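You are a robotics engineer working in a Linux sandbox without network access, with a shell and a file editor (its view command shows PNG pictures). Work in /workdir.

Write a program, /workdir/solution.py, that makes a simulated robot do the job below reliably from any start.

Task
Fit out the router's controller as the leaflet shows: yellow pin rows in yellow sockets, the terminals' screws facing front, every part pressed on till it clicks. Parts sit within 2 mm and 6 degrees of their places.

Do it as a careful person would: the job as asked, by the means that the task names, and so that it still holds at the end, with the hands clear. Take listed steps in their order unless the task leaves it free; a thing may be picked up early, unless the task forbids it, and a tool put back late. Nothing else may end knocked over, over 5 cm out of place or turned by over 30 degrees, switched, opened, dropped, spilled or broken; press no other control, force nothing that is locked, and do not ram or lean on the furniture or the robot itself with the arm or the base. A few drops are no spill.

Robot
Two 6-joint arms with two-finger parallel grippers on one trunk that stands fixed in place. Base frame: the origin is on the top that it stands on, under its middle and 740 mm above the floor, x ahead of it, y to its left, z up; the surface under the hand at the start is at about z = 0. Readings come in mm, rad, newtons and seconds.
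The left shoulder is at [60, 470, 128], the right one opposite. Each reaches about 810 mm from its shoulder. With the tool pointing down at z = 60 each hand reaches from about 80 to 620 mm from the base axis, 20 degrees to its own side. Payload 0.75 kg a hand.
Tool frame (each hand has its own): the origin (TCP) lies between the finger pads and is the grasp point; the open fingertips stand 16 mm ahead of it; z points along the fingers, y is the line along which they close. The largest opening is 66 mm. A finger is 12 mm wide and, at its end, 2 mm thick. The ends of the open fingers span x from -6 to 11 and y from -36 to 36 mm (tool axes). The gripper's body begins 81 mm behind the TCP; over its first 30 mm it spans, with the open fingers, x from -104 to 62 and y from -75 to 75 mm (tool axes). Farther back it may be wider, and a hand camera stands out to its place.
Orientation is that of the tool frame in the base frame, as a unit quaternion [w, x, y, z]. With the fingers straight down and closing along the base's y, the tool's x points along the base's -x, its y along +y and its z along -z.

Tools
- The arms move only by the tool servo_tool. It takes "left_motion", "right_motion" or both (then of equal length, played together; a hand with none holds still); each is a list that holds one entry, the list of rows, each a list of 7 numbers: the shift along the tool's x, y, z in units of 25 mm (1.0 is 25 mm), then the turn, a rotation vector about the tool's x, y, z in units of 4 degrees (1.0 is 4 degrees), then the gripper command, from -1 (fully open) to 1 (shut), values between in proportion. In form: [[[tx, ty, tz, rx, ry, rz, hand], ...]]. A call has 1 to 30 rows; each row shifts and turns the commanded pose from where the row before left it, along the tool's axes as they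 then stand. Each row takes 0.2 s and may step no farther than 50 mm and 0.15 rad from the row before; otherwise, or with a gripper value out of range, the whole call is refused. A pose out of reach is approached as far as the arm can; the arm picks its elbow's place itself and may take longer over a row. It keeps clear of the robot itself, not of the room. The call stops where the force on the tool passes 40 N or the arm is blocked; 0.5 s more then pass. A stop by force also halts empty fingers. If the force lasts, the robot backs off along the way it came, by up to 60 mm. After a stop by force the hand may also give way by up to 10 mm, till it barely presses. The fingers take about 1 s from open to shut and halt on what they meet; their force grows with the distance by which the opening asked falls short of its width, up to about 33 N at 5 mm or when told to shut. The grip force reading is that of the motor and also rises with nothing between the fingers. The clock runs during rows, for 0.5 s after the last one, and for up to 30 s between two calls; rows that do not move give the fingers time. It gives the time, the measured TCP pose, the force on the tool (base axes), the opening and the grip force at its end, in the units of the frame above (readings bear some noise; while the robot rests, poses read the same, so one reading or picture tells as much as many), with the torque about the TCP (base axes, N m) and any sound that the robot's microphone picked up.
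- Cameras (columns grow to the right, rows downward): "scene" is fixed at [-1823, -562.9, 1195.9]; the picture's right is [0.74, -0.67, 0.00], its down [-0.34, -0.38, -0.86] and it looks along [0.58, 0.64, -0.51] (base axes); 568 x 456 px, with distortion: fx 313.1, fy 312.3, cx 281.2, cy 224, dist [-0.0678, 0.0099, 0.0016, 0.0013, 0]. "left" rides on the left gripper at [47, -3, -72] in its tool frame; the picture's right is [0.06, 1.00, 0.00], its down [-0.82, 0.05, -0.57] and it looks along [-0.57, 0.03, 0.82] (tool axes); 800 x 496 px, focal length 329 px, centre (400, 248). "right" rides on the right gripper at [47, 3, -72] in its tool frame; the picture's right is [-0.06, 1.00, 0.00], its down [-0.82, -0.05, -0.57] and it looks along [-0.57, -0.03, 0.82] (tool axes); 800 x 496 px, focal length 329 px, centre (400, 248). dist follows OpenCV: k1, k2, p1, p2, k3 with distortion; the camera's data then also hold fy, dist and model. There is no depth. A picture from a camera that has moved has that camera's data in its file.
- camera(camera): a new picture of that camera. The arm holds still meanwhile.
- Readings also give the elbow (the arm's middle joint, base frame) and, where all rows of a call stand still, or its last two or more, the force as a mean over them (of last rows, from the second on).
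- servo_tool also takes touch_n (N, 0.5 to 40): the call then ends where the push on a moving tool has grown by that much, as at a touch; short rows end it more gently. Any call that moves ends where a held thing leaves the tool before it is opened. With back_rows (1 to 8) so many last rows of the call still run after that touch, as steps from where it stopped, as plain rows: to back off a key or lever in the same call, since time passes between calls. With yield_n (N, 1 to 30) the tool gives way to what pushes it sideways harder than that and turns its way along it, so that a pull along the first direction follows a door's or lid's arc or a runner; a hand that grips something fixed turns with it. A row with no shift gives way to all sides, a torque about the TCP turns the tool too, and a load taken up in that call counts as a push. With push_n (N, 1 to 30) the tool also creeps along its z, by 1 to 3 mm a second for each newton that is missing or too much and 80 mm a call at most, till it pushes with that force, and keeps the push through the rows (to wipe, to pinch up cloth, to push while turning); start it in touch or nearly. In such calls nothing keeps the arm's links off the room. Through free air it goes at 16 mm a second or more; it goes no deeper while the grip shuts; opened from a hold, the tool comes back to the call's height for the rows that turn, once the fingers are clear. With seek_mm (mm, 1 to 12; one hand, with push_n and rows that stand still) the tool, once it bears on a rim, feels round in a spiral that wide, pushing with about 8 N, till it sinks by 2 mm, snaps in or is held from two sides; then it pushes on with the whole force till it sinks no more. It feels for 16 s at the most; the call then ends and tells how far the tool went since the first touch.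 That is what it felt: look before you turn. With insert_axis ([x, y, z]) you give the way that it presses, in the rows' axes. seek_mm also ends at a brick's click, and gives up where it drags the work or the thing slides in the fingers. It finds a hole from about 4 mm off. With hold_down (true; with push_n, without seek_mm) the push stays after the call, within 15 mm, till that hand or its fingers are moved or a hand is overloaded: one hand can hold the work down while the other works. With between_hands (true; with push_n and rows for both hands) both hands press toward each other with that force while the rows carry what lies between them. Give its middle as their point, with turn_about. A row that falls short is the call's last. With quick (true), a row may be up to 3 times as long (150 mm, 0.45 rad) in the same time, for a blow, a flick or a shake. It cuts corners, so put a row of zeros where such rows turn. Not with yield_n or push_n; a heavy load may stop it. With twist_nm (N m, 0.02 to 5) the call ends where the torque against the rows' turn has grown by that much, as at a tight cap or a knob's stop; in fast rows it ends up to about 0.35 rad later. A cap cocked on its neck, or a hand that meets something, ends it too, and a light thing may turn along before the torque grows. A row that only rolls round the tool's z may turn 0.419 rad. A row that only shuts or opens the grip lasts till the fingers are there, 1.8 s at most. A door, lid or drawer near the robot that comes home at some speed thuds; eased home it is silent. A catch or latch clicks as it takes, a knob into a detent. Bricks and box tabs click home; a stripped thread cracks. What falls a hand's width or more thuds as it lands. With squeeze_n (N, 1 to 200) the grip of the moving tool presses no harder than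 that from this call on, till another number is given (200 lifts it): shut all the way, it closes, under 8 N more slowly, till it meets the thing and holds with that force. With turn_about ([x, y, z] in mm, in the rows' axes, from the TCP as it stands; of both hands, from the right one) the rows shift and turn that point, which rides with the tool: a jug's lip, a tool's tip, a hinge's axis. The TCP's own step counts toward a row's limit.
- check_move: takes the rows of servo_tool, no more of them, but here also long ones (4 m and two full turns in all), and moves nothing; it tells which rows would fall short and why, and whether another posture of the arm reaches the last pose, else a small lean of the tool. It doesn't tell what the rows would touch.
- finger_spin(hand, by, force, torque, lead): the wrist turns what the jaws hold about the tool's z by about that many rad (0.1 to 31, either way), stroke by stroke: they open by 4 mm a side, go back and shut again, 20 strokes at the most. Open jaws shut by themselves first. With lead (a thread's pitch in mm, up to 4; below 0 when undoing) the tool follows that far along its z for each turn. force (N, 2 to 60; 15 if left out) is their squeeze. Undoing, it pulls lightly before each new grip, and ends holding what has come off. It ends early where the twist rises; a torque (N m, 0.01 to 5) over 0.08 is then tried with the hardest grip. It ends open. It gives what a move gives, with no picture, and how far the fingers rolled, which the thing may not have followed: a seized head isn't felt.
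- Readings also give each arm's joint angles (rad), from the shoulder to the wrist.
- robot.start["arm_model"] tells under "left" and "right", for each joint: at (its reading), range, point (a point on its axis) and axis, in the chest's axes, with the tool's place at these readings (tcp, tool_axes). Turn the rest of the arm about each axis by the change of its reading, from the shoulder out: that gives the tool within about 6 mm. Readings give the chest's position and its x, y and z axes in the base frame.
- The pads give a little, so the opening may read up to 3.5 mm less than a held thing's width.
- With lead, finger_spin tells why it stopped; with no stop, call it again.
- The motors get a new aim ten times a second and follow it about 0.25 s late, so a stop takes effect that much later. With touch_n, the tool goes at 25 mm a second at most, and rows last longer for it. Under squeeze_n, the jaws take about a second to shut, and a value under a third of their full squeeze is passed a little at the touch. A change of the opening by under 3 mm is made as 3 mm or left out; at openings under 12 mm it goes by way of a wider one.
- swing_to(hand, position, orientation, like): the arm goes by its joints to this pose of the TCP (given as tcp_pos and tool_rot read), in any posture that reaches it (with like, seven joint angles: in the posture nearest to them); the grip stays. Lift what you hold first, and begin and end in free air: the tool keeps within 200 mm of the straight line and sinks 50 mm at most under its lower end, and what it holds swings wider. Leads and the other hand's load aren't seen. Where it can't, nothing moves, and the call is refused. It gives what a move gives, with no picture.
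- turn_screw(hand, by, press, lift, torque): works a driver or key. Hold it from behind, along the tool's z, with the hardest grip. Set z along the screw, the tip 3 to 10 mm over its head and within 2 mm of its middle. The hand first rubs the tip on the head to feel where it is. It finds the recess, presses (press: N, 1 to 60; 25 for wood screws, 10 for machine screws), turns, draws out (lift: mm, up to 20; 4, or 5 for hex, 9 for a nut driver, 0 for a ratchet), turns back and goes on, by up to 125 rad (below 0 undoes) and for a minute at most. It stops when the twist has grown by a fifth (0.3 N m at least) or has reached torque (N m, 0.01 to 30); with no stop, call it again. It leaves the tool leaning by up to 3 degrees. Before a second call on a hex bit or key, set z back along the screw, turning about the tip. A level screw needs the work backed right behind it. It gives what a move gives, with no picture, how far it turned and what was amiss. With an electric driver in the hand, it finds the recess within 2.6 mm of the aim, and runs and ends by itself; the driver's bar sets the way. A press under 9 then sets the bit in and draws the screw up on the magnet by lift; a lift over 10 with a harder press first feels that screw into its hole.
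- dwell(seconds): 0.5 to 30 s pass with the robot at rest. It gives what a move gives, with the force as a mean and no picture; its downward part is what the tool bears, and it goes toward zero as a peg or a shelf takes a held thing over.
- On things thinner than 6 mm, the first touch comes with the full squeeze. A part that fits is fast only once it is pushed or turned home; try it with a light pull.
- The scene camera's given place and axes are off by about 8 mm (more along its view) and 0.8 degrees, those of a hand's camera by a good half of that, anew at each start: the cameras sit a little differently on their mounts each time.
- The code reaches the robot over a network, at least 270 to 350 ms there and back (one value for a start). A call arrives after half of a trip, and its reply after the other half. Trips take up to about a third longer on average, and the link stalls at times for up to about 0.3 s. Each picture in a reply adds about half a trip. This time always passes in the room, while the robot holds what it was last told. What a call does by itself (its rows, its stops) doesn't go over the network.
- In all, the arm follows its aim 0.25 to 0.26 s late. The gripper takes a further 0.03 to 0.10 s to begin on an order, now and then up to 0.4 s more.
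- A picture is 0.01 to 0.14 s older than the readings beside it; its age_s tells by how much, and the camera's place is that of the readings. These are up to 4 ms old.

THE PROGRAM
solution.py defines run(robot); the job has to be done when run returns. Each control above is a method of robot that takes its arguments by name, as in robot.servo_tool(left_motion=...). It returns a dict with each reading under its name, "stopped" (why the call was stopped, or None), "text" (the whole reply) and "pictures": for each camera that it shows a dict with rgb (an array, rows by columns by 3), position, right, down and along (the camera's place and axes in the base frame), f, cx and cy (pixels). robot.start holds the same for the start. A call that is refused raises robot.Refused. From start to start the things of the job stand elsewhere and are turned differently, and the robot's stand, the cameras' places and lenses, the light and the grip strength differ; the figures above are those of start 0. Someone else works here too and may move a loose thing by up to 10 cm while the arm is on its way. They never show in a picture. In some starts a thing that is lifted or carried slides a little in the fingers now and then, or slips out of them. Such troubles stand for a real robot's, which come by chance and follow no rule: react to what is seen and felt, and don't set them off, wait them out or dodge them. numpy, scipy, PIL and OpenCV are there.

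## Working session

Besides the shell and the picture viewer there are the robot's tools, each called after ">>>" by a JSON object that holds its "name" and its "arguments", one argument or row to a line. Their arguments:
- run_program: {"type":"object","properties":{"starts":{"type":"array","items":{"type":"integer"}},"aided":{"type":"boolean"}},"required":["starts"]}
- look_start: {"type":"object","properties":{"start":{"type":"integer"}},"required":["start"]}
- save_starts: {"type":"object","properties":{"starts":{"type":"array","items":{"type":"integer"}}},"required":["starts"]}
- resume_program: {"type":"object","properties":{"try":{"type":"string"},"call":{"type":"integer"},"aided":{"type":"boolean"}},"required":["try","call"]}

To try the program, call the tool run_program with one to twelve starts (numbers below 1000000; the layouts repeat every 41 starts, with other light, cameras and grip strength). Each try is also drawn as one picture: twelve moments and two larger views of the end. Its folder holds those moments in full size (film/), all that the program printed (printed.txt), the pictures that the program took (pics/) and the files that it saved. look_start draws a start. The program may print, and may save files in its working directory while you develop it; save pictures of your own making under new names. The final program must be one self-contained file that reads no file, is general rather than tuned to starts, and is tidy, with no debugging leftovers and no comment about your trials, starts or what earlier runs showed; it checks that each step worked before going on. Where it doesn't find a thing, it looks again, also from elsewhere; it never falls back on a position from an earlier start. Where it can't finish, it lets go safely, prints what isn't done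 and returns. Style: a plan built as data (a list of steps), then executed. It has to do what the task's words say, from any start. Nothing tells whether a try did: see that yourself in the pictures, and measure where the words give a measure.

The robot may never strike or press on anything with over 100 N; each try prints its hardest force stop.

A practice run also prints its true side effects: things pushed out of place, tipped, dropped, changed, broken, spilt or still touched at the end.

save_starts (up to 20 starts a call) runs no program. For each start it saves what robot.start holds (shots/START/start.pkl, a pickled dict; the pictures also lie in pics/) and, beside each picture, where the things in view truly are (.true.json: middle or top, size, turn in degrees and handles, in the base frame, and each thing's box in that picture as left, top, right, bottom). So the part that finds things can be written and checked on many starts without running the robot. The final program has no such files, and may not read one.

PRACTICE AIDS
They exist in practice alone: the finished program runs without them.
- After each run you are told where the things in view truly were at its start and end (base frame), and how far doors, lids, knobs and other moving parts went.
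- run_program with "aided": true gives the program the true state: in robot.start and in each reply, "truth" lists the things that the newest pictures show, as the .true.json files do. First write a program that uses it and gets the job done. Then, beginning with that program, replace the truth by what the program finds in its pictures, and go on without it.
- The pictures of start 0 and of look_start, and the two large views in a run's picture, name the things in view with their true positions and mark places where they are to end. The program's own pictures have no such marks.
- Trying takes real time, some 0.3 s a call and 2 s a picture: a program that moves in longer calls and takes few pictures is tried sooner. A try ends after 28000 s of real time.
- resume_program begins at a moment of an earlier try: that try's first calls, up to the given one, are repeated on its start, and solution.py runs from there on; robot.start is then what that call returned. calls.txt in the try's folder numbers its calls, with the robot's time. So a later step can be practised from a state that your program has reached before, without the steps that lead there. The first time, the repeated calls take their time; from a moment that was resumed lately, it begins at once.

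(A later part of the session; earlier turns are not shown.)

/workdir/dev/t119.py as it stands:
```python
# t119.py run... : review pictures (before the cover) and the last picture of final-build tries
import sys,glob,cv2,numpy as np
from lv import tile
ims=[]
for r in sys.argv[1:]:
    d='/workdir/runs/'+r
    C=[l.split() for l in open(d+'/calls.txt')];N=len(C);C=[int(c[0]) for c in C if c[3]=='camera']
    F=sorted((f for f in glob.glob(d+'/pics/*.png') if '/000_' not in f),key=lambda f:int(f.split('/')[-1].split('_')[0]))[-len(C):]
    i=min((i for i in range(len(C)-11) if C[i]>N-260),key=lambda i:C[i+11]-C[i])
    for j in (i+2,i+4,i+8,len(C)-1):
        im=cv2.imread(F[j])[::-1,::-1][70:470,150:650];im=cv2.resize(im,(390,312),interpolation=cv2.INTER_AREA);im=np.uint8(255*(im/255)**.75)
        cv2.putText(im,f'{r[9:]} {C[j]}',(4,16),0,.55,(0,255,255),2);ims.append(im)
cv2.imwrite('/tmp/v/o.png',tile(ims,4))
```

View /tmp/v/o1.png

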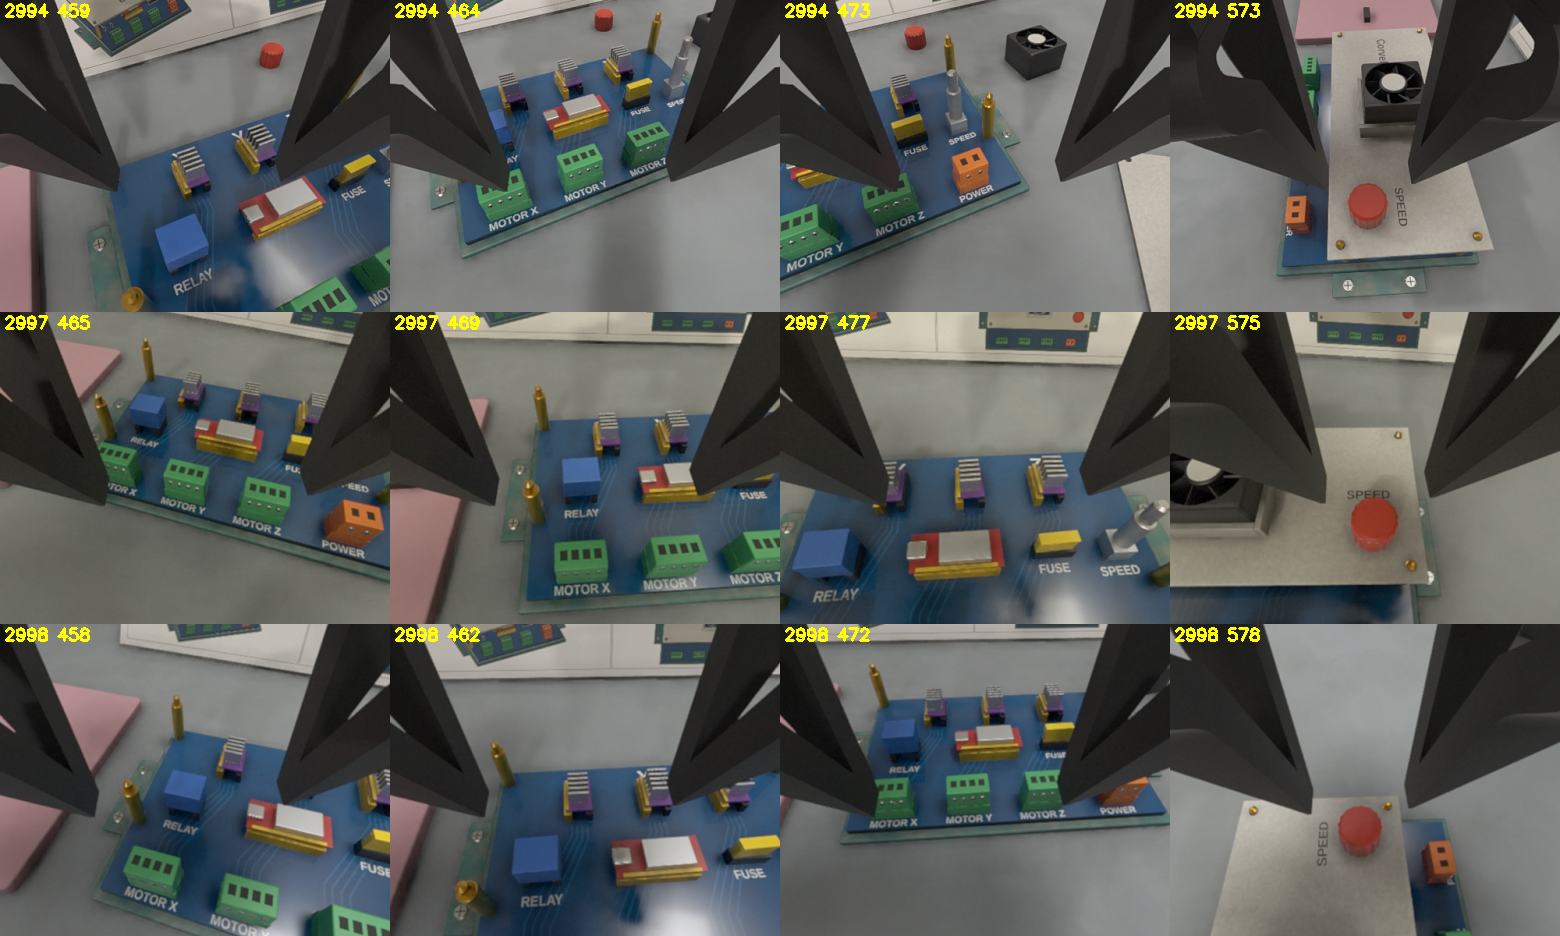

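View /tmp/v/o.png

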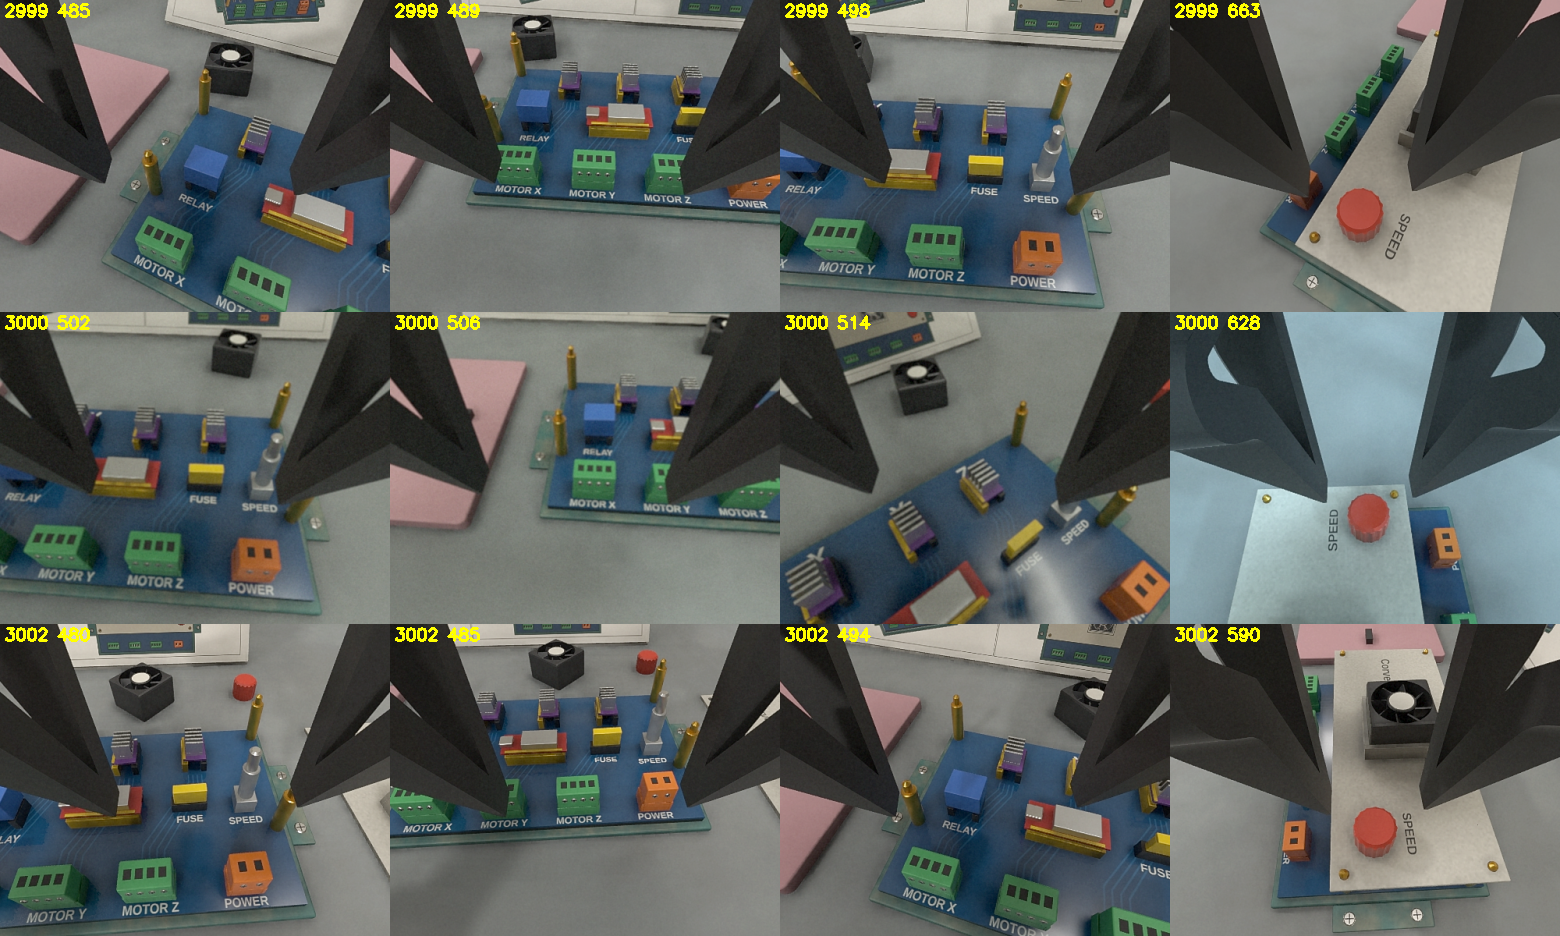

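>>> {"name": "run_program", "arguments": {
  "starts": [3003,3004,3005,3007,3008,3009]
}}

```text
start 3003: the program ran to its end; ended at 1414 s after 602 calls; force stops 0; side effects: none; picture: runs/071_start3003/film.png
truly, at the start (base frame, mm): stepper driver middle [260.0, 328.0, 11.0], turned 131.0 degrees; stepper driver middle [301.0, -27.0, 17.0], turned -179.0 degrees; processor module middle [402.0, -29.0, 8.0], turned 74.0 degrees; fuse middle [304.0, -205.0, 2.0], turned 69.0 degrees; motor terminal middle [301.0, 240.0, 16.0], turned 47.0 degrees; motor terminal middle [263.0, 126.0, 21.0], turned -114.0 degrees; cover middle [160.0, -260.0, 8.0], turned 153.0 degrees; fan middle [124.0, -28.0, 14.0], turned -85.0 degrees; speed knob middle [296.0, -323.0, 9.0], turned -66.0 degrees; controller leaflet middle [569.0, -65.0, 133.0], turned -93.0 degrees
truly, at the end (base frame, mm): motor terminal middle [217.0, -26.0, 22.0], turned -90.0 degrees; motor terminal middle [217.0, -70.0, 22.0], turned -89.0 degrees; power terminal middle [217.0, -116.0, 22.0], turned -89.0 degrees; cover middle [283.0, -50.0, 50.0], turned -90.0 degrees; fan middle [283.0, -50.0, 60.0], turned -89.0 degrees; speed knob middle [262.0, -124.0, 55.0], turned -146.0 degrees; stop pin middle [280.0, -608.0, 26.0], turned -90.0 degrees; rest button middle [225.0, -608.0, 21.0], turned -90.0 degrees; heel post middle [335.0, -630.0, 31.0], turned -90.0 degrees; stop pin middle [280.0, -660.0, 26.0], turned -90.0 degrees; rest button middle [225.0, -660.0, 21.0], turned -90.0 degrees; heel post middle [335.0, -690.0, 31.0], turned -90.0 degrees; stop pin middle [280.0, -712.0, 26.0], turned -90.0 degrees; rest button middle [225.0, -712.0, 21.0], turned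 -90.0 degrees
Done: look the table over.
Backing off: the grip on the driver is not right.
Done: fit the stepper drivers.
Done: fit the processor module.
Done: fit the relay.
Backing off: the right arm was held up.
Done: fit the fuse.
Backing off: the motor terminal is not where it was.
Done: fit the motor terminals.
Done: fit the power terminal.
Done: check the parts on the board.
Done: fit the cover.
Done: fit the fan.
Done: fit the speed knob.

start 3004: the program ran to its end; ended at 1439 s after 618 calls; force stops 1, the hardest at 43 N; side effects: none; picture: runs/071_start3004/film.png
truly, at the start (base frame, mm): stepper driver middle [359.0, 217.0, 11.0], turned -4.0 degrees; stepper driver middle [340.0, 96.0, 11.0], turned -121.0 degrees; relay middle [365.0, 167.0, 8.0], turned -64.0 degrees; fuse middle [337.0, -5.0, 2.0], turned 12.0 degrees; cover middle [25.0, -205.0, 8.0], turned 121.0 degrees; fan middle [359.0, -453.0, 14.0], turned 162.0 degrees; speed knob middle [366.0, -88.0, 9.0], turned 116.0 degrees; controller leaflet middle [507.0, -164.0, 133.0], turned -85.0 degrees
truly, at the end (base frame, mm): relay middle [212.0, -34.0, 24.0], turned 91.0 degrees; motor terminal middle [167.0, -120.0, 22.0], turned -90.0 degrees; motor terminal middle [167.0, -76.0, 22.0], turned -90.0 degrees; motor terminal middle [167.0, -32.0, 22.0], turned -90.0 degrees; power terminal middle [167.0, -166.0, 22.0], turned -90.0 degrees; cover middle [233.0, -100.0, 50.0], turned -90.0 degrees; fan middle [233.0, -100.0, 59.0], turned 91.0 degrees; speed knob middle [212.0, -174.0, 55.0], turned 76.0 degrees; controller leaflet middle [507.0, -164.0, 133.0], turned -85.0 degrees; stop pin middle [230.0, -658.0, 26.0], turned -90.0 degrees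; heel post middle [285.0, -680.0, 31.0], turned -90.0 degrees; stop pin middle [230.0, -710.0, 26.0], turned -90.0 degrees; heel post middle [285.0, -740.0, 31.0], turned -90.0 degrees
Done: look the table over.
Backing off: the driver is not where it was.
Done: fit the stepper drivers.
Backing off: the module is not where it was.
Done: fit the processor module.
Done: fit the relay.
Done: fit the fuse.
Done: fit the motor terminals.
Done: fit the power terminal.
Done: check the parts on the board.
Done: fit the cover.
Done: fit the fan.
Done: fit the speed knob.

start 3005: the program ran to its end; ended at 1303 s after 547 calls; force stops 0; side effects: none; picture: runs/071_start3005/film.png
truly, at the start (base frame, mm): stepper driver middle [411.0, -24.0, 7.0], turned -2.0 degrees; stepper driver middle [330.0, 277.0, 17.0], turned 27.0 degrees; stepper driver middle [263.0, -138.0, 17.0], turned 37.0 degrees; processor module middle [562.0, 246.0, 8.0], turned -123.0 degrees; relay middle [400.0, 169.0, 18.0], turned 139.0 degrees; motor terminal middle [309.0, 230.0, 21.0], turned -92.0 degrees; motor terminal middle [372.0, 236.0, 21.0], turned -91.0 degrees; motor terminal middle [274.0, 168.0, 21.0], turned -116.0 degrees; power terminal middle [309.0, 128.0, 21.0], turned -81.0 degrees; cover middle [175.0, -267.0, 8.0], turned 27.0 degrees; fan middle [457.0, -146.0, 14.0], turned -178.0 degrees; speed knob middle [312.0, -330.0, 9.0], turned -59.0 degrees; controller leaflet middle [615.0, -24.0, 133.0], turned -89.0 degrees
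truly, at the end (base frame, mm): processor module middle [312.0, -41.0, 21.0], turned -89.0 degrees; relay middle [312.0, 16.0, 25.0], turned -89.0 degrees; fuse middle [312.0, -92.0, 22.0], turned -89.0 degrees; motor terminal middle [267.0, -26.0, 22.0], turned -90.0 degrees; motor terminal middle [267.0, 18.0, 22.0], turned -89.0 degrees; motor terminal middle [267.0, -70.0, 22.0], turned -88.0 degrees; power terminal middle [267.0, -116.0, 22.0], turned -89.0 degrees; cover middle [333.0, -50.0, 50.0], turned -90.0 degrees; fan middle [333.0, -50.0, 59.0], turned -180.0 degrees; speed knob middle [312.0, -124.0, 55.0], turned -101.0 degrees; rest button middle [275.0, -608.0, 21.0], turned -90.0 degrees; stop pin middle [330.0, -608.0, 26.0], turned -90.0 degrees; heel post middle [385.0, -630.0, 31.0], turned -90.0 degrees; rest button middle [275.0, -660.0, 21.0], turned -90.0 degrees; stop pin middle [330.0, -660.0, 26.0], turned -90.0 degrees; heel post middle [385.0, -690.0, 31.0], turned -90.0 degrees
Done: look the table over.
Done: fit the stepper drivers.
Done: fit the processor module.
Done: fit the relay.
Done: fit the fuse.
Done: fit the motor terminals.
Done: fit the power terminal.
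Done: check the parts on the board.
Done: fit the cover.
Done: fit the fan.
Done: fit the speed knob.

start 3007: the program ran to its end; ended at 1374 s after 585 calls; force stops 0; side effects: none; picture: runs/071_start3007/film.png
truly, at the start (base frame, mm): stepper driver middle [451.0, 162.0, 11.0], turned 1.0 degrees; stepper driver middle [347.0, 38.0, 17.0], turned 40.0 degrees; relay middle [221.0, 288.0, 8.0], turned -91.0 degrees; fuse middle [297.0, -13.0, 12.0], turned -94.0 degrees; motor terminal middle [344.0, 126.0, 21.0], turned -58.0 degrees; motor terminal middle [352.0, 200.0, 21.0], turned -109.0 degrees; motor terminal middle [302.0, 194.0, 16.0], turned -91.0 degrees; cover middle [206.0, -370.0, 8.0], turned 101.0 degrees; fan middle [439.0, -408.0, 14.0], turned 103.0 degrees; speed knob middle [323.0, -251.0, 9.0], turned 64.0 degrees; controller leaflet middle [574.0, -26.0, 133.0], turned -87.0 degrees
truly, at the end (base frame, mm): relay middle [312.0, 16.0, 24.0], turned 91.0 degrees; motor terminal middle [267.0, -70.0, 22.0], turned -90.0 degrees; motor terminal middle [267.0, -26.0, 22.0], turned -90.0 degrees; motor terminal middle [267.0, 18.0, 22.0], turned -90.0 degrees; power terminal middle [267.0, -116.0, 22.0], turned -90.0 degrees; cover middle [333.0, -50.0, 50.0], turned -90.0 degrees; fan middle [333.0, -50.0, 60.0], turned 90.0 degrees; speed knob middle [312.0, -124.0, 55.0], turned 4.0 degrees; rest button middle [275.0, -608.0, 21.0], turned -90.0 degrees; stop pin middle [330.0, -608.0, 26.0], turned -90.0 degrees; heel post middle [385.0, -630.0, 31.0], turned -90.0 degrees; rest button middle [275.0, -660.0, 21.0], turned -90.0 degrees; stop pin middle [330.0, -660.0, 26.0], turned -90.0 degrees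; heel post middle [385.0, -690.0, 31.0], turned -90.0 degrees; rest button middle [275.0, -712.0, 21.0], turned -90.0 degrees; stop pin middle [330.0, -712.0, 26.0], turned -90.0 degrees
Done: look the table over.
Done: fit the stepper drivers.
Done: fit the processor module.
Done: fit the relay.
Done: fit the fuse.
Done: fit the motor terminals.
Done: fit the power terminal.
Done: check the parts on the board.
Done: fit the cover.
Done: fit the fan.
Done: fit the speed knob.

start 3008: the program ran to its end; ended at 1569 s after 659 calls; force stops 0; side effects: none; picture: runs/071_start3008/film.png
truly, at the start (base frame, mm): stepper driver middle [323.0, 244.0, 17.0], turned 69.0 degrees; stepper driver middle [424.0, -40.0, 11.0], turned 144.0 degrees; relay middle [368.0, 7.0, 18.0], turned 83.0 degrees; fuse middle [477.0, 344.0, 2.0], turned -112.0 degrees; motor terminal middle [356.0, 289.0, 16.0], turned -136.0 degrees; motor terminal middle [381.0, 221.0, 21.0], turned -71.0 degrees; motor terminal middle [342.0, 201.0, 21.0], turned -77.0 degrees; power terminal middle [269.0, 124.0, 9.0], turned 173.0 degrees; cover middle [286.0, -244.0, 8.0], turned -72.0 degrees; fan middle [459.0, -107.0, 14.0], turned 87.0 degrees; speed knob middle [484.0, -178.0, 9.0], turned 126.0 degrees; controller leaflet middle [623.0, 46.0, 133.0], turned -88.0 degrees
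truly, at the end (base frame, mm): processor module middle [312.0, 9.0, 20.0], turned -90.0 degrees; relay middle [312.0, 66.0, 24.0], turned 91.0 degrees; fuse middle [312.0, -41.0, 21.0], turned 90.0 degrees; motor terminal middle [267.0, 24.0, 22.0], turned -88.0 degrees; motor terminal middle [267.0, 68.0, 22.0], turned -90.0 degrees; motor terminal middle [267.0, -20.0, 22.0], turned -90.0 degrees; power terminal middle [267.0, -66.0, 22.0], turned -89.0 degrees; cover middle [333.0, 0.0, 50.0], turned -90.0 degrees; fan middle [333.0, 0.0, 59.0], turned 91.0 degrees; speed knob middle [312.0, -74.0, 55.0], turned 47.0 degrees; rest button middle [275.0, -558.0, 21.0], turned -90.0 degrees; stop pin middle [330.0, -558.0, 26.0], turned -90.0 degrees; heel post middle [385.0, -580.0, 31.0], turned -90.0 degrees; rest button middle [275.0, -610.0, 21.0], turned -90.0 degrees; stop pin middle [330.0, -610.0, 26.0], turned -90.0 degrees; heel post middle [385.0, -640.0, 31.0], turned -90.0 degrees
Done: look the table over.
Backing off: the relay is not where it was.
Done: fit the stepper drivers.
Done: fit the processor module.
Done: fit the relay.
Done: fit the fuse.
Done: fit the motor terminals.
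Done: fit the power terminal.
Done: check the parts on the board.
Done: fit the cover.
Done: fit the fan.
Done: fit the speed knob.

start 3009: the program ran to its end; ended at 1487 s after 629 calls; force stops 0; side effects: none; picture: runs/071_start3009/film.png
truly, at the start (base frame, mm): stepper driver middle [448.0, 63.0, 11.0], turned 25.0 degrees; stepper driver middle [395.0, 245.0, 17.0], turned -100.0 degrees; stepper driver middle [347.0, 299.0, 17.0], turned 106.0 degrees; processor module middle [231.0, -74.0, 8.0], turned 37.0 degrees; relay middle [419.0, 417.0, 8.0], turned 145.0 degrees; fuse middle [437.0, -47.0, 2.0], turned 4.0 degrees; motor terminal middle [322.0, 345.0, 16.0], turned 115.0 degrees; motor terminal middle [309.0, 293.0, 21.0], turned -82.0 degrees; motor terminal middle [287.0, 231.0, 16.0], turned 97.0 degrees; power terminal middle [283.0, 121.0, 16.0], turned 10.0 degrees; cover middle [155.0, -217.0, 8.0], turned -148.0 degrees; fan middle [310.0, -227.0, 14.0], turned 117.0 degrees; speed knob middle [406.0, -296.0, 9.0], turned -138.0 degrees; controller leaflet middle [602.0, 98.0, 133.0], turned -93.0 degrees
truly, at the end (base frame, mm): stepper driver middle [351.0, 50.0, 23.0], turned -90.0 degrees; motor terminal middle [267.0, 74.0, 22.0], turned -90.0 degrees; motor terminal middle [267.0, 118.0, 22.0], turned -89.0 degrees; motor terminal middle [267.0, 30.0, 22.0], turned -90.0 degrees; power terminal middle [267.0, -16.0, 22.0], turned -90.0 degrees; cover middle [333.0, 50.0, 50.0], turned -90.0 degrees; fan middle [333.0, 50.0, 59.0], turned -89.0 degrees; rest button middle [275.0, -508.0, 21.0], turned -90.0 degrees; stop pin middle [330.0, -508.0, 26.0], turned -90.0 degrees; heel post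 middle [385.0, -530.0, 31.0], turned -90.0 degrees; rest button middle [275.0, -560.0, 21.0], turned -90.0 degrees; stop pin middle [330.0, -560.0, 26.0], turned -90.0 degrees; heel post middle [385.0, -590.0, 31.0], turned -90.0 degrees; rest button middle [275.0, -612.0, 21.0], turned -90.0 degrees; stop pin middle [330.0, -612.0, 26.0], turned -90.0 degrees
Done: look the table over.
Done: fit the stepper drivers.
Done: fit the processor module.
Done: fit the relay.
Done: fit the fuse.
Done: fit the motor terminals.
Done: fit the power terminal.
Done: check the parts on the board.
Done: fit the cover.
Done: fit the fan.
Done: fit the speed knob.
```

```bash
cd /workdir; md5sum solution.py dev/final_solution.py; cd /workdir/dev; python3 t119.py 071_start3003 071_start3004 071_start3005; cp /tmp/v/o.png /tmp/v/o1.png; python3 t119.py 071_start3007 071_start3008 071_start3009; wc -l /workdir/solution.py
```

```text
298433dc15771c340ba91c088f46ab51  solution.py
298433dc15771c340ba91c088f46ab51  dev/final_solution.py
2364 /workdir/solution.py
```

View /tmp/v/o1.png

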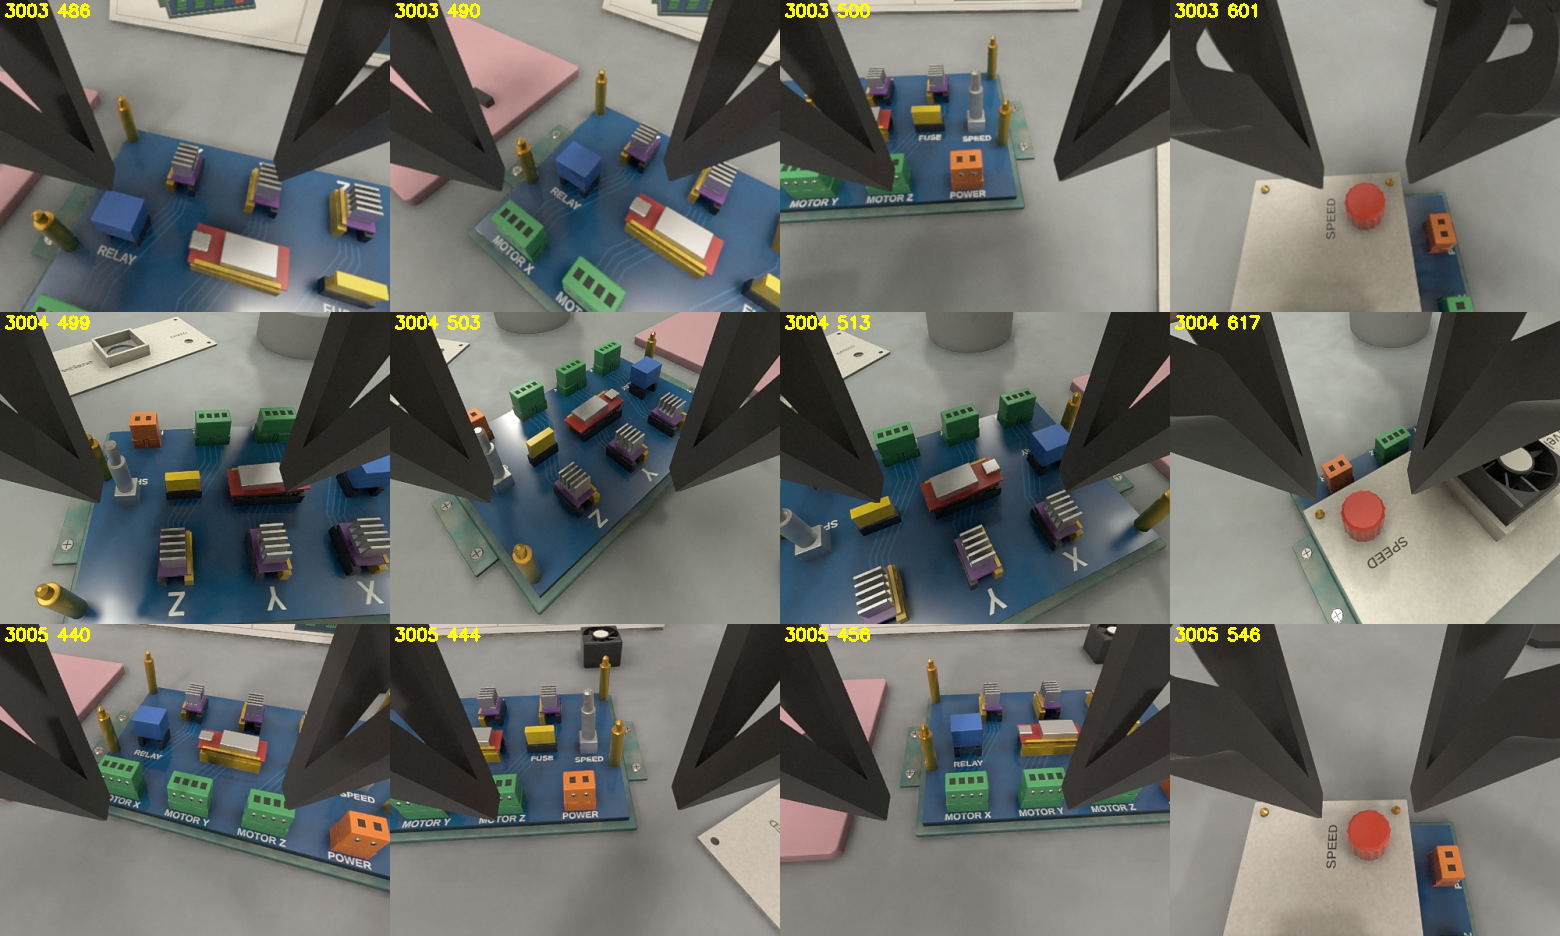

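View /tmp/v/o.png

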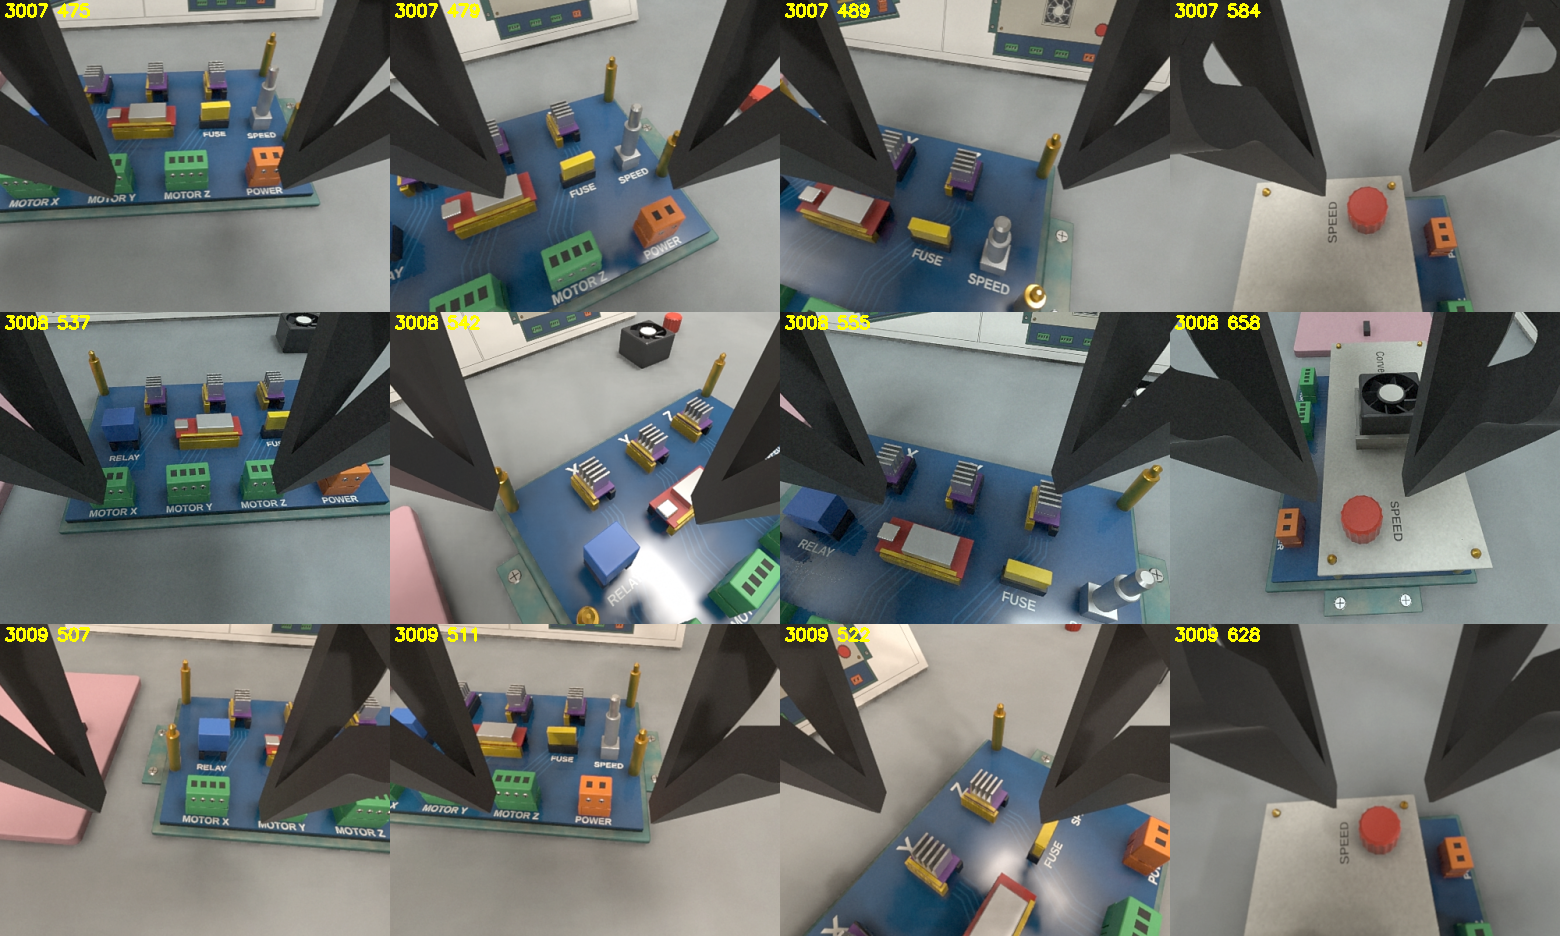

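>>> {"name": "run_program", "arguments": {
  "starts": [3016,3024,3010,3012,3013,3014]
}}

```text
start 3016: the program ran to its end; ended at 1586 s after 657 calls; force stops 1, the hardest at 40 N; side effects: none; picture: runs/072_start3016/film.png
truly, at the start (base frame, mm): stepper driver middle [414.0, -104.0, 11.0], turned -122.0 degrees; stepper driver middle [329.0, -13.0, 20.0], turned -152.0 degrees; stepper driver middle [444.0, 274.0, 11.0], turned -32.0 degrees; relay middle [409.0, -49.0, 8.0], turned 9.0 degrees; motor terminal middle [368.0, 215.0, 21.0], turned -88.0 degrees; motor terminal middle [333.0, 222.0, 21.0], turned -82.0 degrees; motor terminal middle [365.0, 131.0, 21.0], turned -120.0 degrees; power terminal middle [268.0, 123.0, 16.0], turned 89.0 degrees; cover middle [332.0, -331.0, 8.0], turned 13.0 degrees; fan middle [240.0, -221.0, 14.0], turned -84.0 degrees; speed knob middle [368.0, -214.0, 9.0], turned 121.0 degrees; controller leaflet middle [602.0, -97.0, 133.0], turned -93.0 degrees
truly, at the end (base frame, mm): processor module middle [312.0, -41.0, 20.0], turned -89.0 degrees; relay middle [312.0, 16.0, 24.0], turned -89.0 degrees; fuse middle [312.0, -91.0, 21.0], turned 90.0 degrees; motor terminal middle [267.0, -70.0, 22.0], turned -90.0 degrees; motor terminal middle [267.0, 18.0, 22.0], turned -89.0 degrees; motor terminal middle [267.0, -26.0, 22.0], turned -90.0 degrees; power terminal middle [267.0, -116.0, 22.0], turned -90.0 degrees; cover middle [333.0, -50.0, 50.0], turned -90.0 degrees; fan middle [333.0, -50.0, 59.0], turned -89.0 degrees; speed knob middle [312.0, -124.0, 55.0], turned 80.0 degrees; rest button middle [275.0, -608.0, 21.0], turned -90.0 degrees; stop pin middle [330.0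, -608.0, 26.0], turned -90.0 degrees; heel post middle [385.0, -630.0, 31.0], turned -90.0 degrees; rest button middle [275.0, -660.0, 21.0], turned -90.0 degrees; stop pin middle [330.0, -660.0, 26.0], turned -90.0 degrees; heel post middle [385.0, -690.0, 31.0], turned -90.0 degrees
Done: look the table over.
Backing off: the left arm was held up.
The driver has slipped out of the fingers.
Backing off: the driver is caught on something.
Backing off: the grip on the driver is not right.
Backing off: the right arm was held up.
The driver has slipped out of the fingers.
Backing off: the grip on the driver is not right.
Done: fit the stepper drivers.
Backing off: the module is not where it was.
Done: fit the processor module.
Done: fit the relay.
Done: fit the fuse.
Done: fit the motor terminals.
Done: fit the power terminal.
Done: check the parts on the board.
Done: fit the cover.
Done: fit the fan.
Done: fit the speed knob.

start 3024: the program ran to its end; ended at 1410 s after 607 calls; force stops 0; side effects: none; picture: runs/072_start3024/film.png
truly, at the start (base frame, mm): stepper driver middle [416.0, -26.0, 11.0], turned -48.0 degrees; stepper driver middle [362.0, 12.0, 11.0], turned -111.0 degrees; processor module middle [284.0, -58.0, 19.0], turned -22.0 degrees; motor terminal middle [320.0, 153.0, 21.0], turned -119.0 degrees; motor terminal middle [326.0, 99.0, 21.0], turned -122.0 degrees; cover middle [305.0, -362.0, 8.0], turned -130.0 degrees; fan middle [399.0, -186.0, 14.0], turned 100.0 degrees; controller leaflet middle [551.0, -156.0, 133.0], turned -92.0 degrees
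truly, at the end (base frame, mm): stepper driver middle [301.0, -146.0, 23.0], turned -88.0 degrees; motor terminal middle [217.0, -120.0, 22.0], turned -90.0 degrees; motor terminal middle [217.0, -32.0, 22.0], turned -89.0 degrees; motor terminal middle [217.0, -76.0, 22.0], turned -89.0 degrees; power terminal middle [217.0, -166.0, 22.0], turned -90.0 degrees; cover middle [283.0, -100.0, 50.0], turned -90.0 degrees; fan middle [283.0, -100.0, 59.0], turned 91.0 degrees; speed knob middle [262.0, -174.0, 55.0], turned -36.0 degrees; stop pin middle [280.0, -658.0, 26.0], turned -90.0 degrees; rest button middle [225.0, -658.0, 21.0], turned -90.0 degrees; heel post middle [335.0, -680.0, 31.0], turned -90.0 degrees; controller leaflet middle [551.0, -156.0, 133.0], turned -92.0 degrees; stop pin middle [280.0, -710.0, 26.0], turned -90.0 degrees; rest button middle [225.0, -710.0, 21.0], turned -90.0 degrees; heel post middle [335.0, -740.0, 31.0], turned -90.0 degrees; stop pin middle [280.0, -762.0, 26.0], turned -90.0 degrees
Done: look the table over.
Backing off: the right arm was held up.
The module has slipped out of the fingers.
Done: fit the stepper drivers.
Done: fit the processor module.
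Done: fit the relay.
Done: fit the fuse.
Done: fit the motor terminals.
Done: fit the power terminal.
Done: check the parts on the board.
Done: fit the cover.
Done: fit the fan.
Backing off: the knob is not where it was.
Done: fit the speed knob.

start 3010: the program ran to its end; ended at 1348 s after 575 calls; force stops 0; side effects: none; picture: runs/072_start3010/film.png
truly, at the start (base frame, mm): stepper driver middle [342.0, 243.0, 11.0], turned -89.0 degrees; stepper driver middle [361.0, -140.0, 11.0], turned -56.0 degrees; fuse middle [406.0, 73.0, 2.0], turned -1.0 degrees; motor terminal middle [328.0, 107.0, 21.0], turned -80.0 degrees; cover middle [447.0, -455.0, 8.0], turned -131.0 degrees; fan middle [128.0, -226.0, 14.0], turned 177.0 degrees; speed knob middle [405.0, -137.0, 9.0], turned 56.0 degrees; controller leaflet middle [557.0, -46.0, 133.0], turned -88.0 degrees
truly, at the end (base frame, mm): stepper driver middle [301.0, -146.0, 23.0], turned -90.0 degrees; processor module middle [262.0, -91.0, 21.0], turned -90.0 degrees; relay middle [262.0, -34.0, 24.0], turned 92.0 degrees; motor terminal middle [217.0, -32.0, 22.0], turned -88.0 degrees; motor terminal middle [217.0, -76.0, 22.0], turned -88.0 degrees; motor terminal middle [217.0, -120.0, 22.0], turned -89.0 degrees; power terminal middle [217.0, -166.0, 22.0], turned -89.0 degrees; cover middle [283.0, -100.0, 50.0], turned -90.0 degrees; fan middle [283.0, -100.0, 59.0], turned 91.0 degrees; speed knob middle [262.0, -174.0, 55.0], turned -3.0 degrees; stop pin middle [280.0, -658.0, 26.0], turned -90.0 degrees; rest button middle [225.0, -658.0, 21.0], turned -90.0 degrees; heel post middle [335.0, -680.0, 31.0], turned -90.0 degrees; stop pin middle [280.0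, -710.0, 26.0], turned -90.0 degrees; rest button middle [225.0, -710.0, 21.0], turned -90.0 degrees; heel post middle [335.0, -740.0, 31.0], turned -90.0 degrees
Done: look the table over.
Done: fit the stepper drivers.
Done: fit the processor module.
Done: fit the relay.
Done: fit the fuse.
Done: fit the motor terminals.
Done: fit the power terminal.
Done: check the parts on the board.
Done: fit the cover.
Done: fit the fan.
Done: fit the speed knob.

start 3012: the program ran to its end; ended at 1472 s after 602 calls; force stops 0; side effects: none; picture: runs/072_start3012/film.png
truly, at the start (base frame, mm): processor module middle [89.0, -4.0, 8.0], turned 89.0 degrees; relay middle [304.0, -107.0, 8.0], turned 82.0 degrees; fuse middle [290.0, 279.0, 2.0], turned 157.0 degrees; cover middle [-21.0, -160.0, 8.0], turned -21.0 degrees; fan middle [278.0, -16.0, 14.0], turned -127.0 degrees; speed knob middle [230.0, -327.0, 9.0], turned 95.0 degrees; controller leaflet middle [456.0, -120.0, 133.0], turned -94.0 degrees
truly, at the end (base frame, mm): relay middle [162.0, -34.0, 24.0], turned -89.0 degrees; motor terminal middle [117.0, -76.0, 22.0], turned -90.0 degrees; motor terminal middle [117.0, -32.0, 22.0], turned -90.0 degrees; motor terminal middle [117.0, -120.0, 22.0], turned -90.0 degrees; power terminal middle [117.0, -166.0, 22.0], turned -91.0 degrees; cover middle [183.0, -100.0, 50.0], turned -90.0 degrees; fan middle [183.0, -100.0, 60.0], turned -89.0 degrees; speed knob middle [162.0, -174.0, 55.0], turned 107.0 degrees; stop pin middle [180.0, -658.0, 26.0], turned -90.0 degrees; controller leaflet middle [456.0, -120.0, 133.0], turned -94.0 degrees; heel post middle [235.0, -680.0, 31.0], turned -90.0 degrees; rest button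 middle [125.0, -658.0, 21.0], turned -90.0 degrees; stop pin middle [180.0, -710.0, 26.0], turned -90.0 degrees; heel post middle [235.0, -740.0, 31.0], turned -90.0 degrees; rest button middle [125.0, -710.0, 21.0], turned -90.0 degrees
Done: look the table over.
Done: fit the stepper drivers.
Backing off: the module is not where it was.
Done: fit the processor module.
Done: fit the relay.
Done: fit the fuse.
Done: fit the motor terminals.
Done: fit the power terminal.
Done: check the parts on the board.
Done: fit the cover.
Done: fit the fan.
Done: fit the speed knob.

start 3013: the program ran to its end; ended at 1362 s after 582 calls; force stops 0; side effects: none; picture: runs/072_start3013/film.png
truly, at the start (base frame, mm): stepper driver middle [393.0, 19.0, 11.0], turned 177.0 degrees; stepper driver middle [358.0, 346.0, 11.0], turned 83.0 degrees; stepper driver middle [409.0, 279.0, 11.0], turned -165.0 degrees; relay middle [320.0, 208.0, 18.0], turned 14.0 degrees; fuse middle [393.0, -97.0, 2.0], turned -13.0 degrees; motor terminal middle [252.0, 253.0, 21.0], turned -109.0 degrees; motor terminal middle [267.0, 206.0, 21.0], turned -64.0 degrees; cover middle [205.0, -312.0, 8.0], turned 56.0 degrees; fan middle [403.0, -38.0, 14.0], turned -130.0 degrees; speed knob middle [326.0, -372.0, 9.0], turned -43.0 degrees; controller leaflet middle [557.0, -27.0, 133.0], turned -91.0 degrees
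truly, at the end (base frame, mm): relay middle [262.0, 66.0, 24.0], turned 91.0 degrees; motor terminal middle [217.0, 24.0, 22.0], turned -90.0 degrees; motor terminal middle [217.0, -20.0, 22.0], turned -90.0 degrees; motor terminal middle [217.0, 68.0, 22.0], turned -89.0 degrees; power terminal middle [217.0, -66.0, 22.0], turned -89.0 degrees; cover middle [283.0, 0.0, 50.0], turned -90.0 degrees; fan middle [283.0, 0.0, 59.0], turned -179.0 degrees; stop pin middle [280.0, -558.0, 26.0], turned -90.0 degrees; rest button middle [225.0, -558.0, 21.0], turned -90.0 degrees; heel post middle [335.0, -580.0, 31.0], turned -90.0 degrees; stop pin middle [280.0, -610.0, 26.0], turned -90.0 degrees; rest button middle [225.0, -610.0, 21.0], turned -90.0 degrees; heel post middle [335.0, -640.0, 31.0], turned -90.0 degrees; stop pin middle [280.0, -662.0, 26.0], turned -90.0 degrees; rest button middle [225.0, -662.0, 21.0], turned -90.0 degrees
Done: look the table over.
Done: fit the stepper drivers.
Done: fit the processor module.
Done: fit the relay.
Backing off: the fuse is not as expected.
Backing off: the fuse is not where it was.
Done: fit the fuse.
Done: fit the motor terminals.
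Done: fit the power terminal.
Done: check the parts on the board.
Done: fit the cover.
Done: fit the fan.
Done: fit the speed knob.

start 3014: the program ran to its end; ended at 1402 s after 592 calls; force stops 0; side effects: none; picture: runs/072_start3014/film.png
truly, at the start (base frame, mm): stepper driver middle [308.0, 157.0, 11.0], turned 74.0 degrees; stepper driver middle [390.0, 89.0, 11.0], turned -176.0 degrees; processor module middle [493.0, 360.0, 8.0], turned -140.0 degrees; motor terminal middle [287.0, 250.0, 16.0], turned 134.0 degrees; motor terminal middle [332.0, 287.0, 21.0], turned -82.0 degrees; cover middle [88.0, -154.0, 8.0], turned 23.0 degrees; fan middle [273.0, -248.0, 14.0], turned 11.0 degrees; speed knob middle [360.0, 28.0, 9.0], turned -158.0 degrees; heel post middle [335.0, -530.0, 31.0], turned -90.0 degrees; heel post middle [335.0, -590.0, 31.0], turned -90.0 degrees; clamping leaflet middle [534.0, -810.0, 133.0], turned -90.0 degrees
truly, at the end (base frame, mm): motor terminal middle [217.0, 30.0, 22.0], turned -90.0 degrees; power terminal middle [217.0, -16.0, 22.0], turned -90.0 degrees; cover middle [283.0, 50.0, 50.0], turned -90.0 degrees; fan middle [283.0, 50.0, 59.0], turned -90.0 degrees; speed knob middle [262.0, -24.0, 55.0], turned -177.0 degrees; stop pin middle [280.0, -508.0, 26.0], turned -90.0 degrees; rest button middle [225.0, -508.0, 21.0], turned -90.0 degrees; heel post middle [335.0, -530.0, 31.0], turned -90.0 degrees; stop pin middle [280.0, -560.0, 26.0], turned -90.0 degrees; rest button middle [225.0, -560.0, 21.0], turned -90.0 degrees; heel post middle [335.0, -590.0, 31.0], turned -90.0 degrees; stop pin middle [280.0, -612.0, 26.0], turned -90.0 degrees; rest button middle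 [225.0, -612.0, 21.0], turned -90.0 degrees
Done: look the table over.
Backing off: the left arm was held up.
Done: fit the stepper drivers.
Done: fit the processor module.
Done: fit the relay.
Done: fit the fuse.
Done: fit the motor terminals.
Done: fit the power terminal.
Done: check the parts on the board.
Done: fit the cover.
Done: fit the fan.
Done: fit the speed knob.
```

```bash
cd /workdir/dev; python3 t119.py 072_start3016 072_start3024 072_start3010; cp /tmp/v/o.png /tmp/v/o1.png; python3 t119.py 072_start3012 072_start3013 072_start3014
```

```text
(no output)
```

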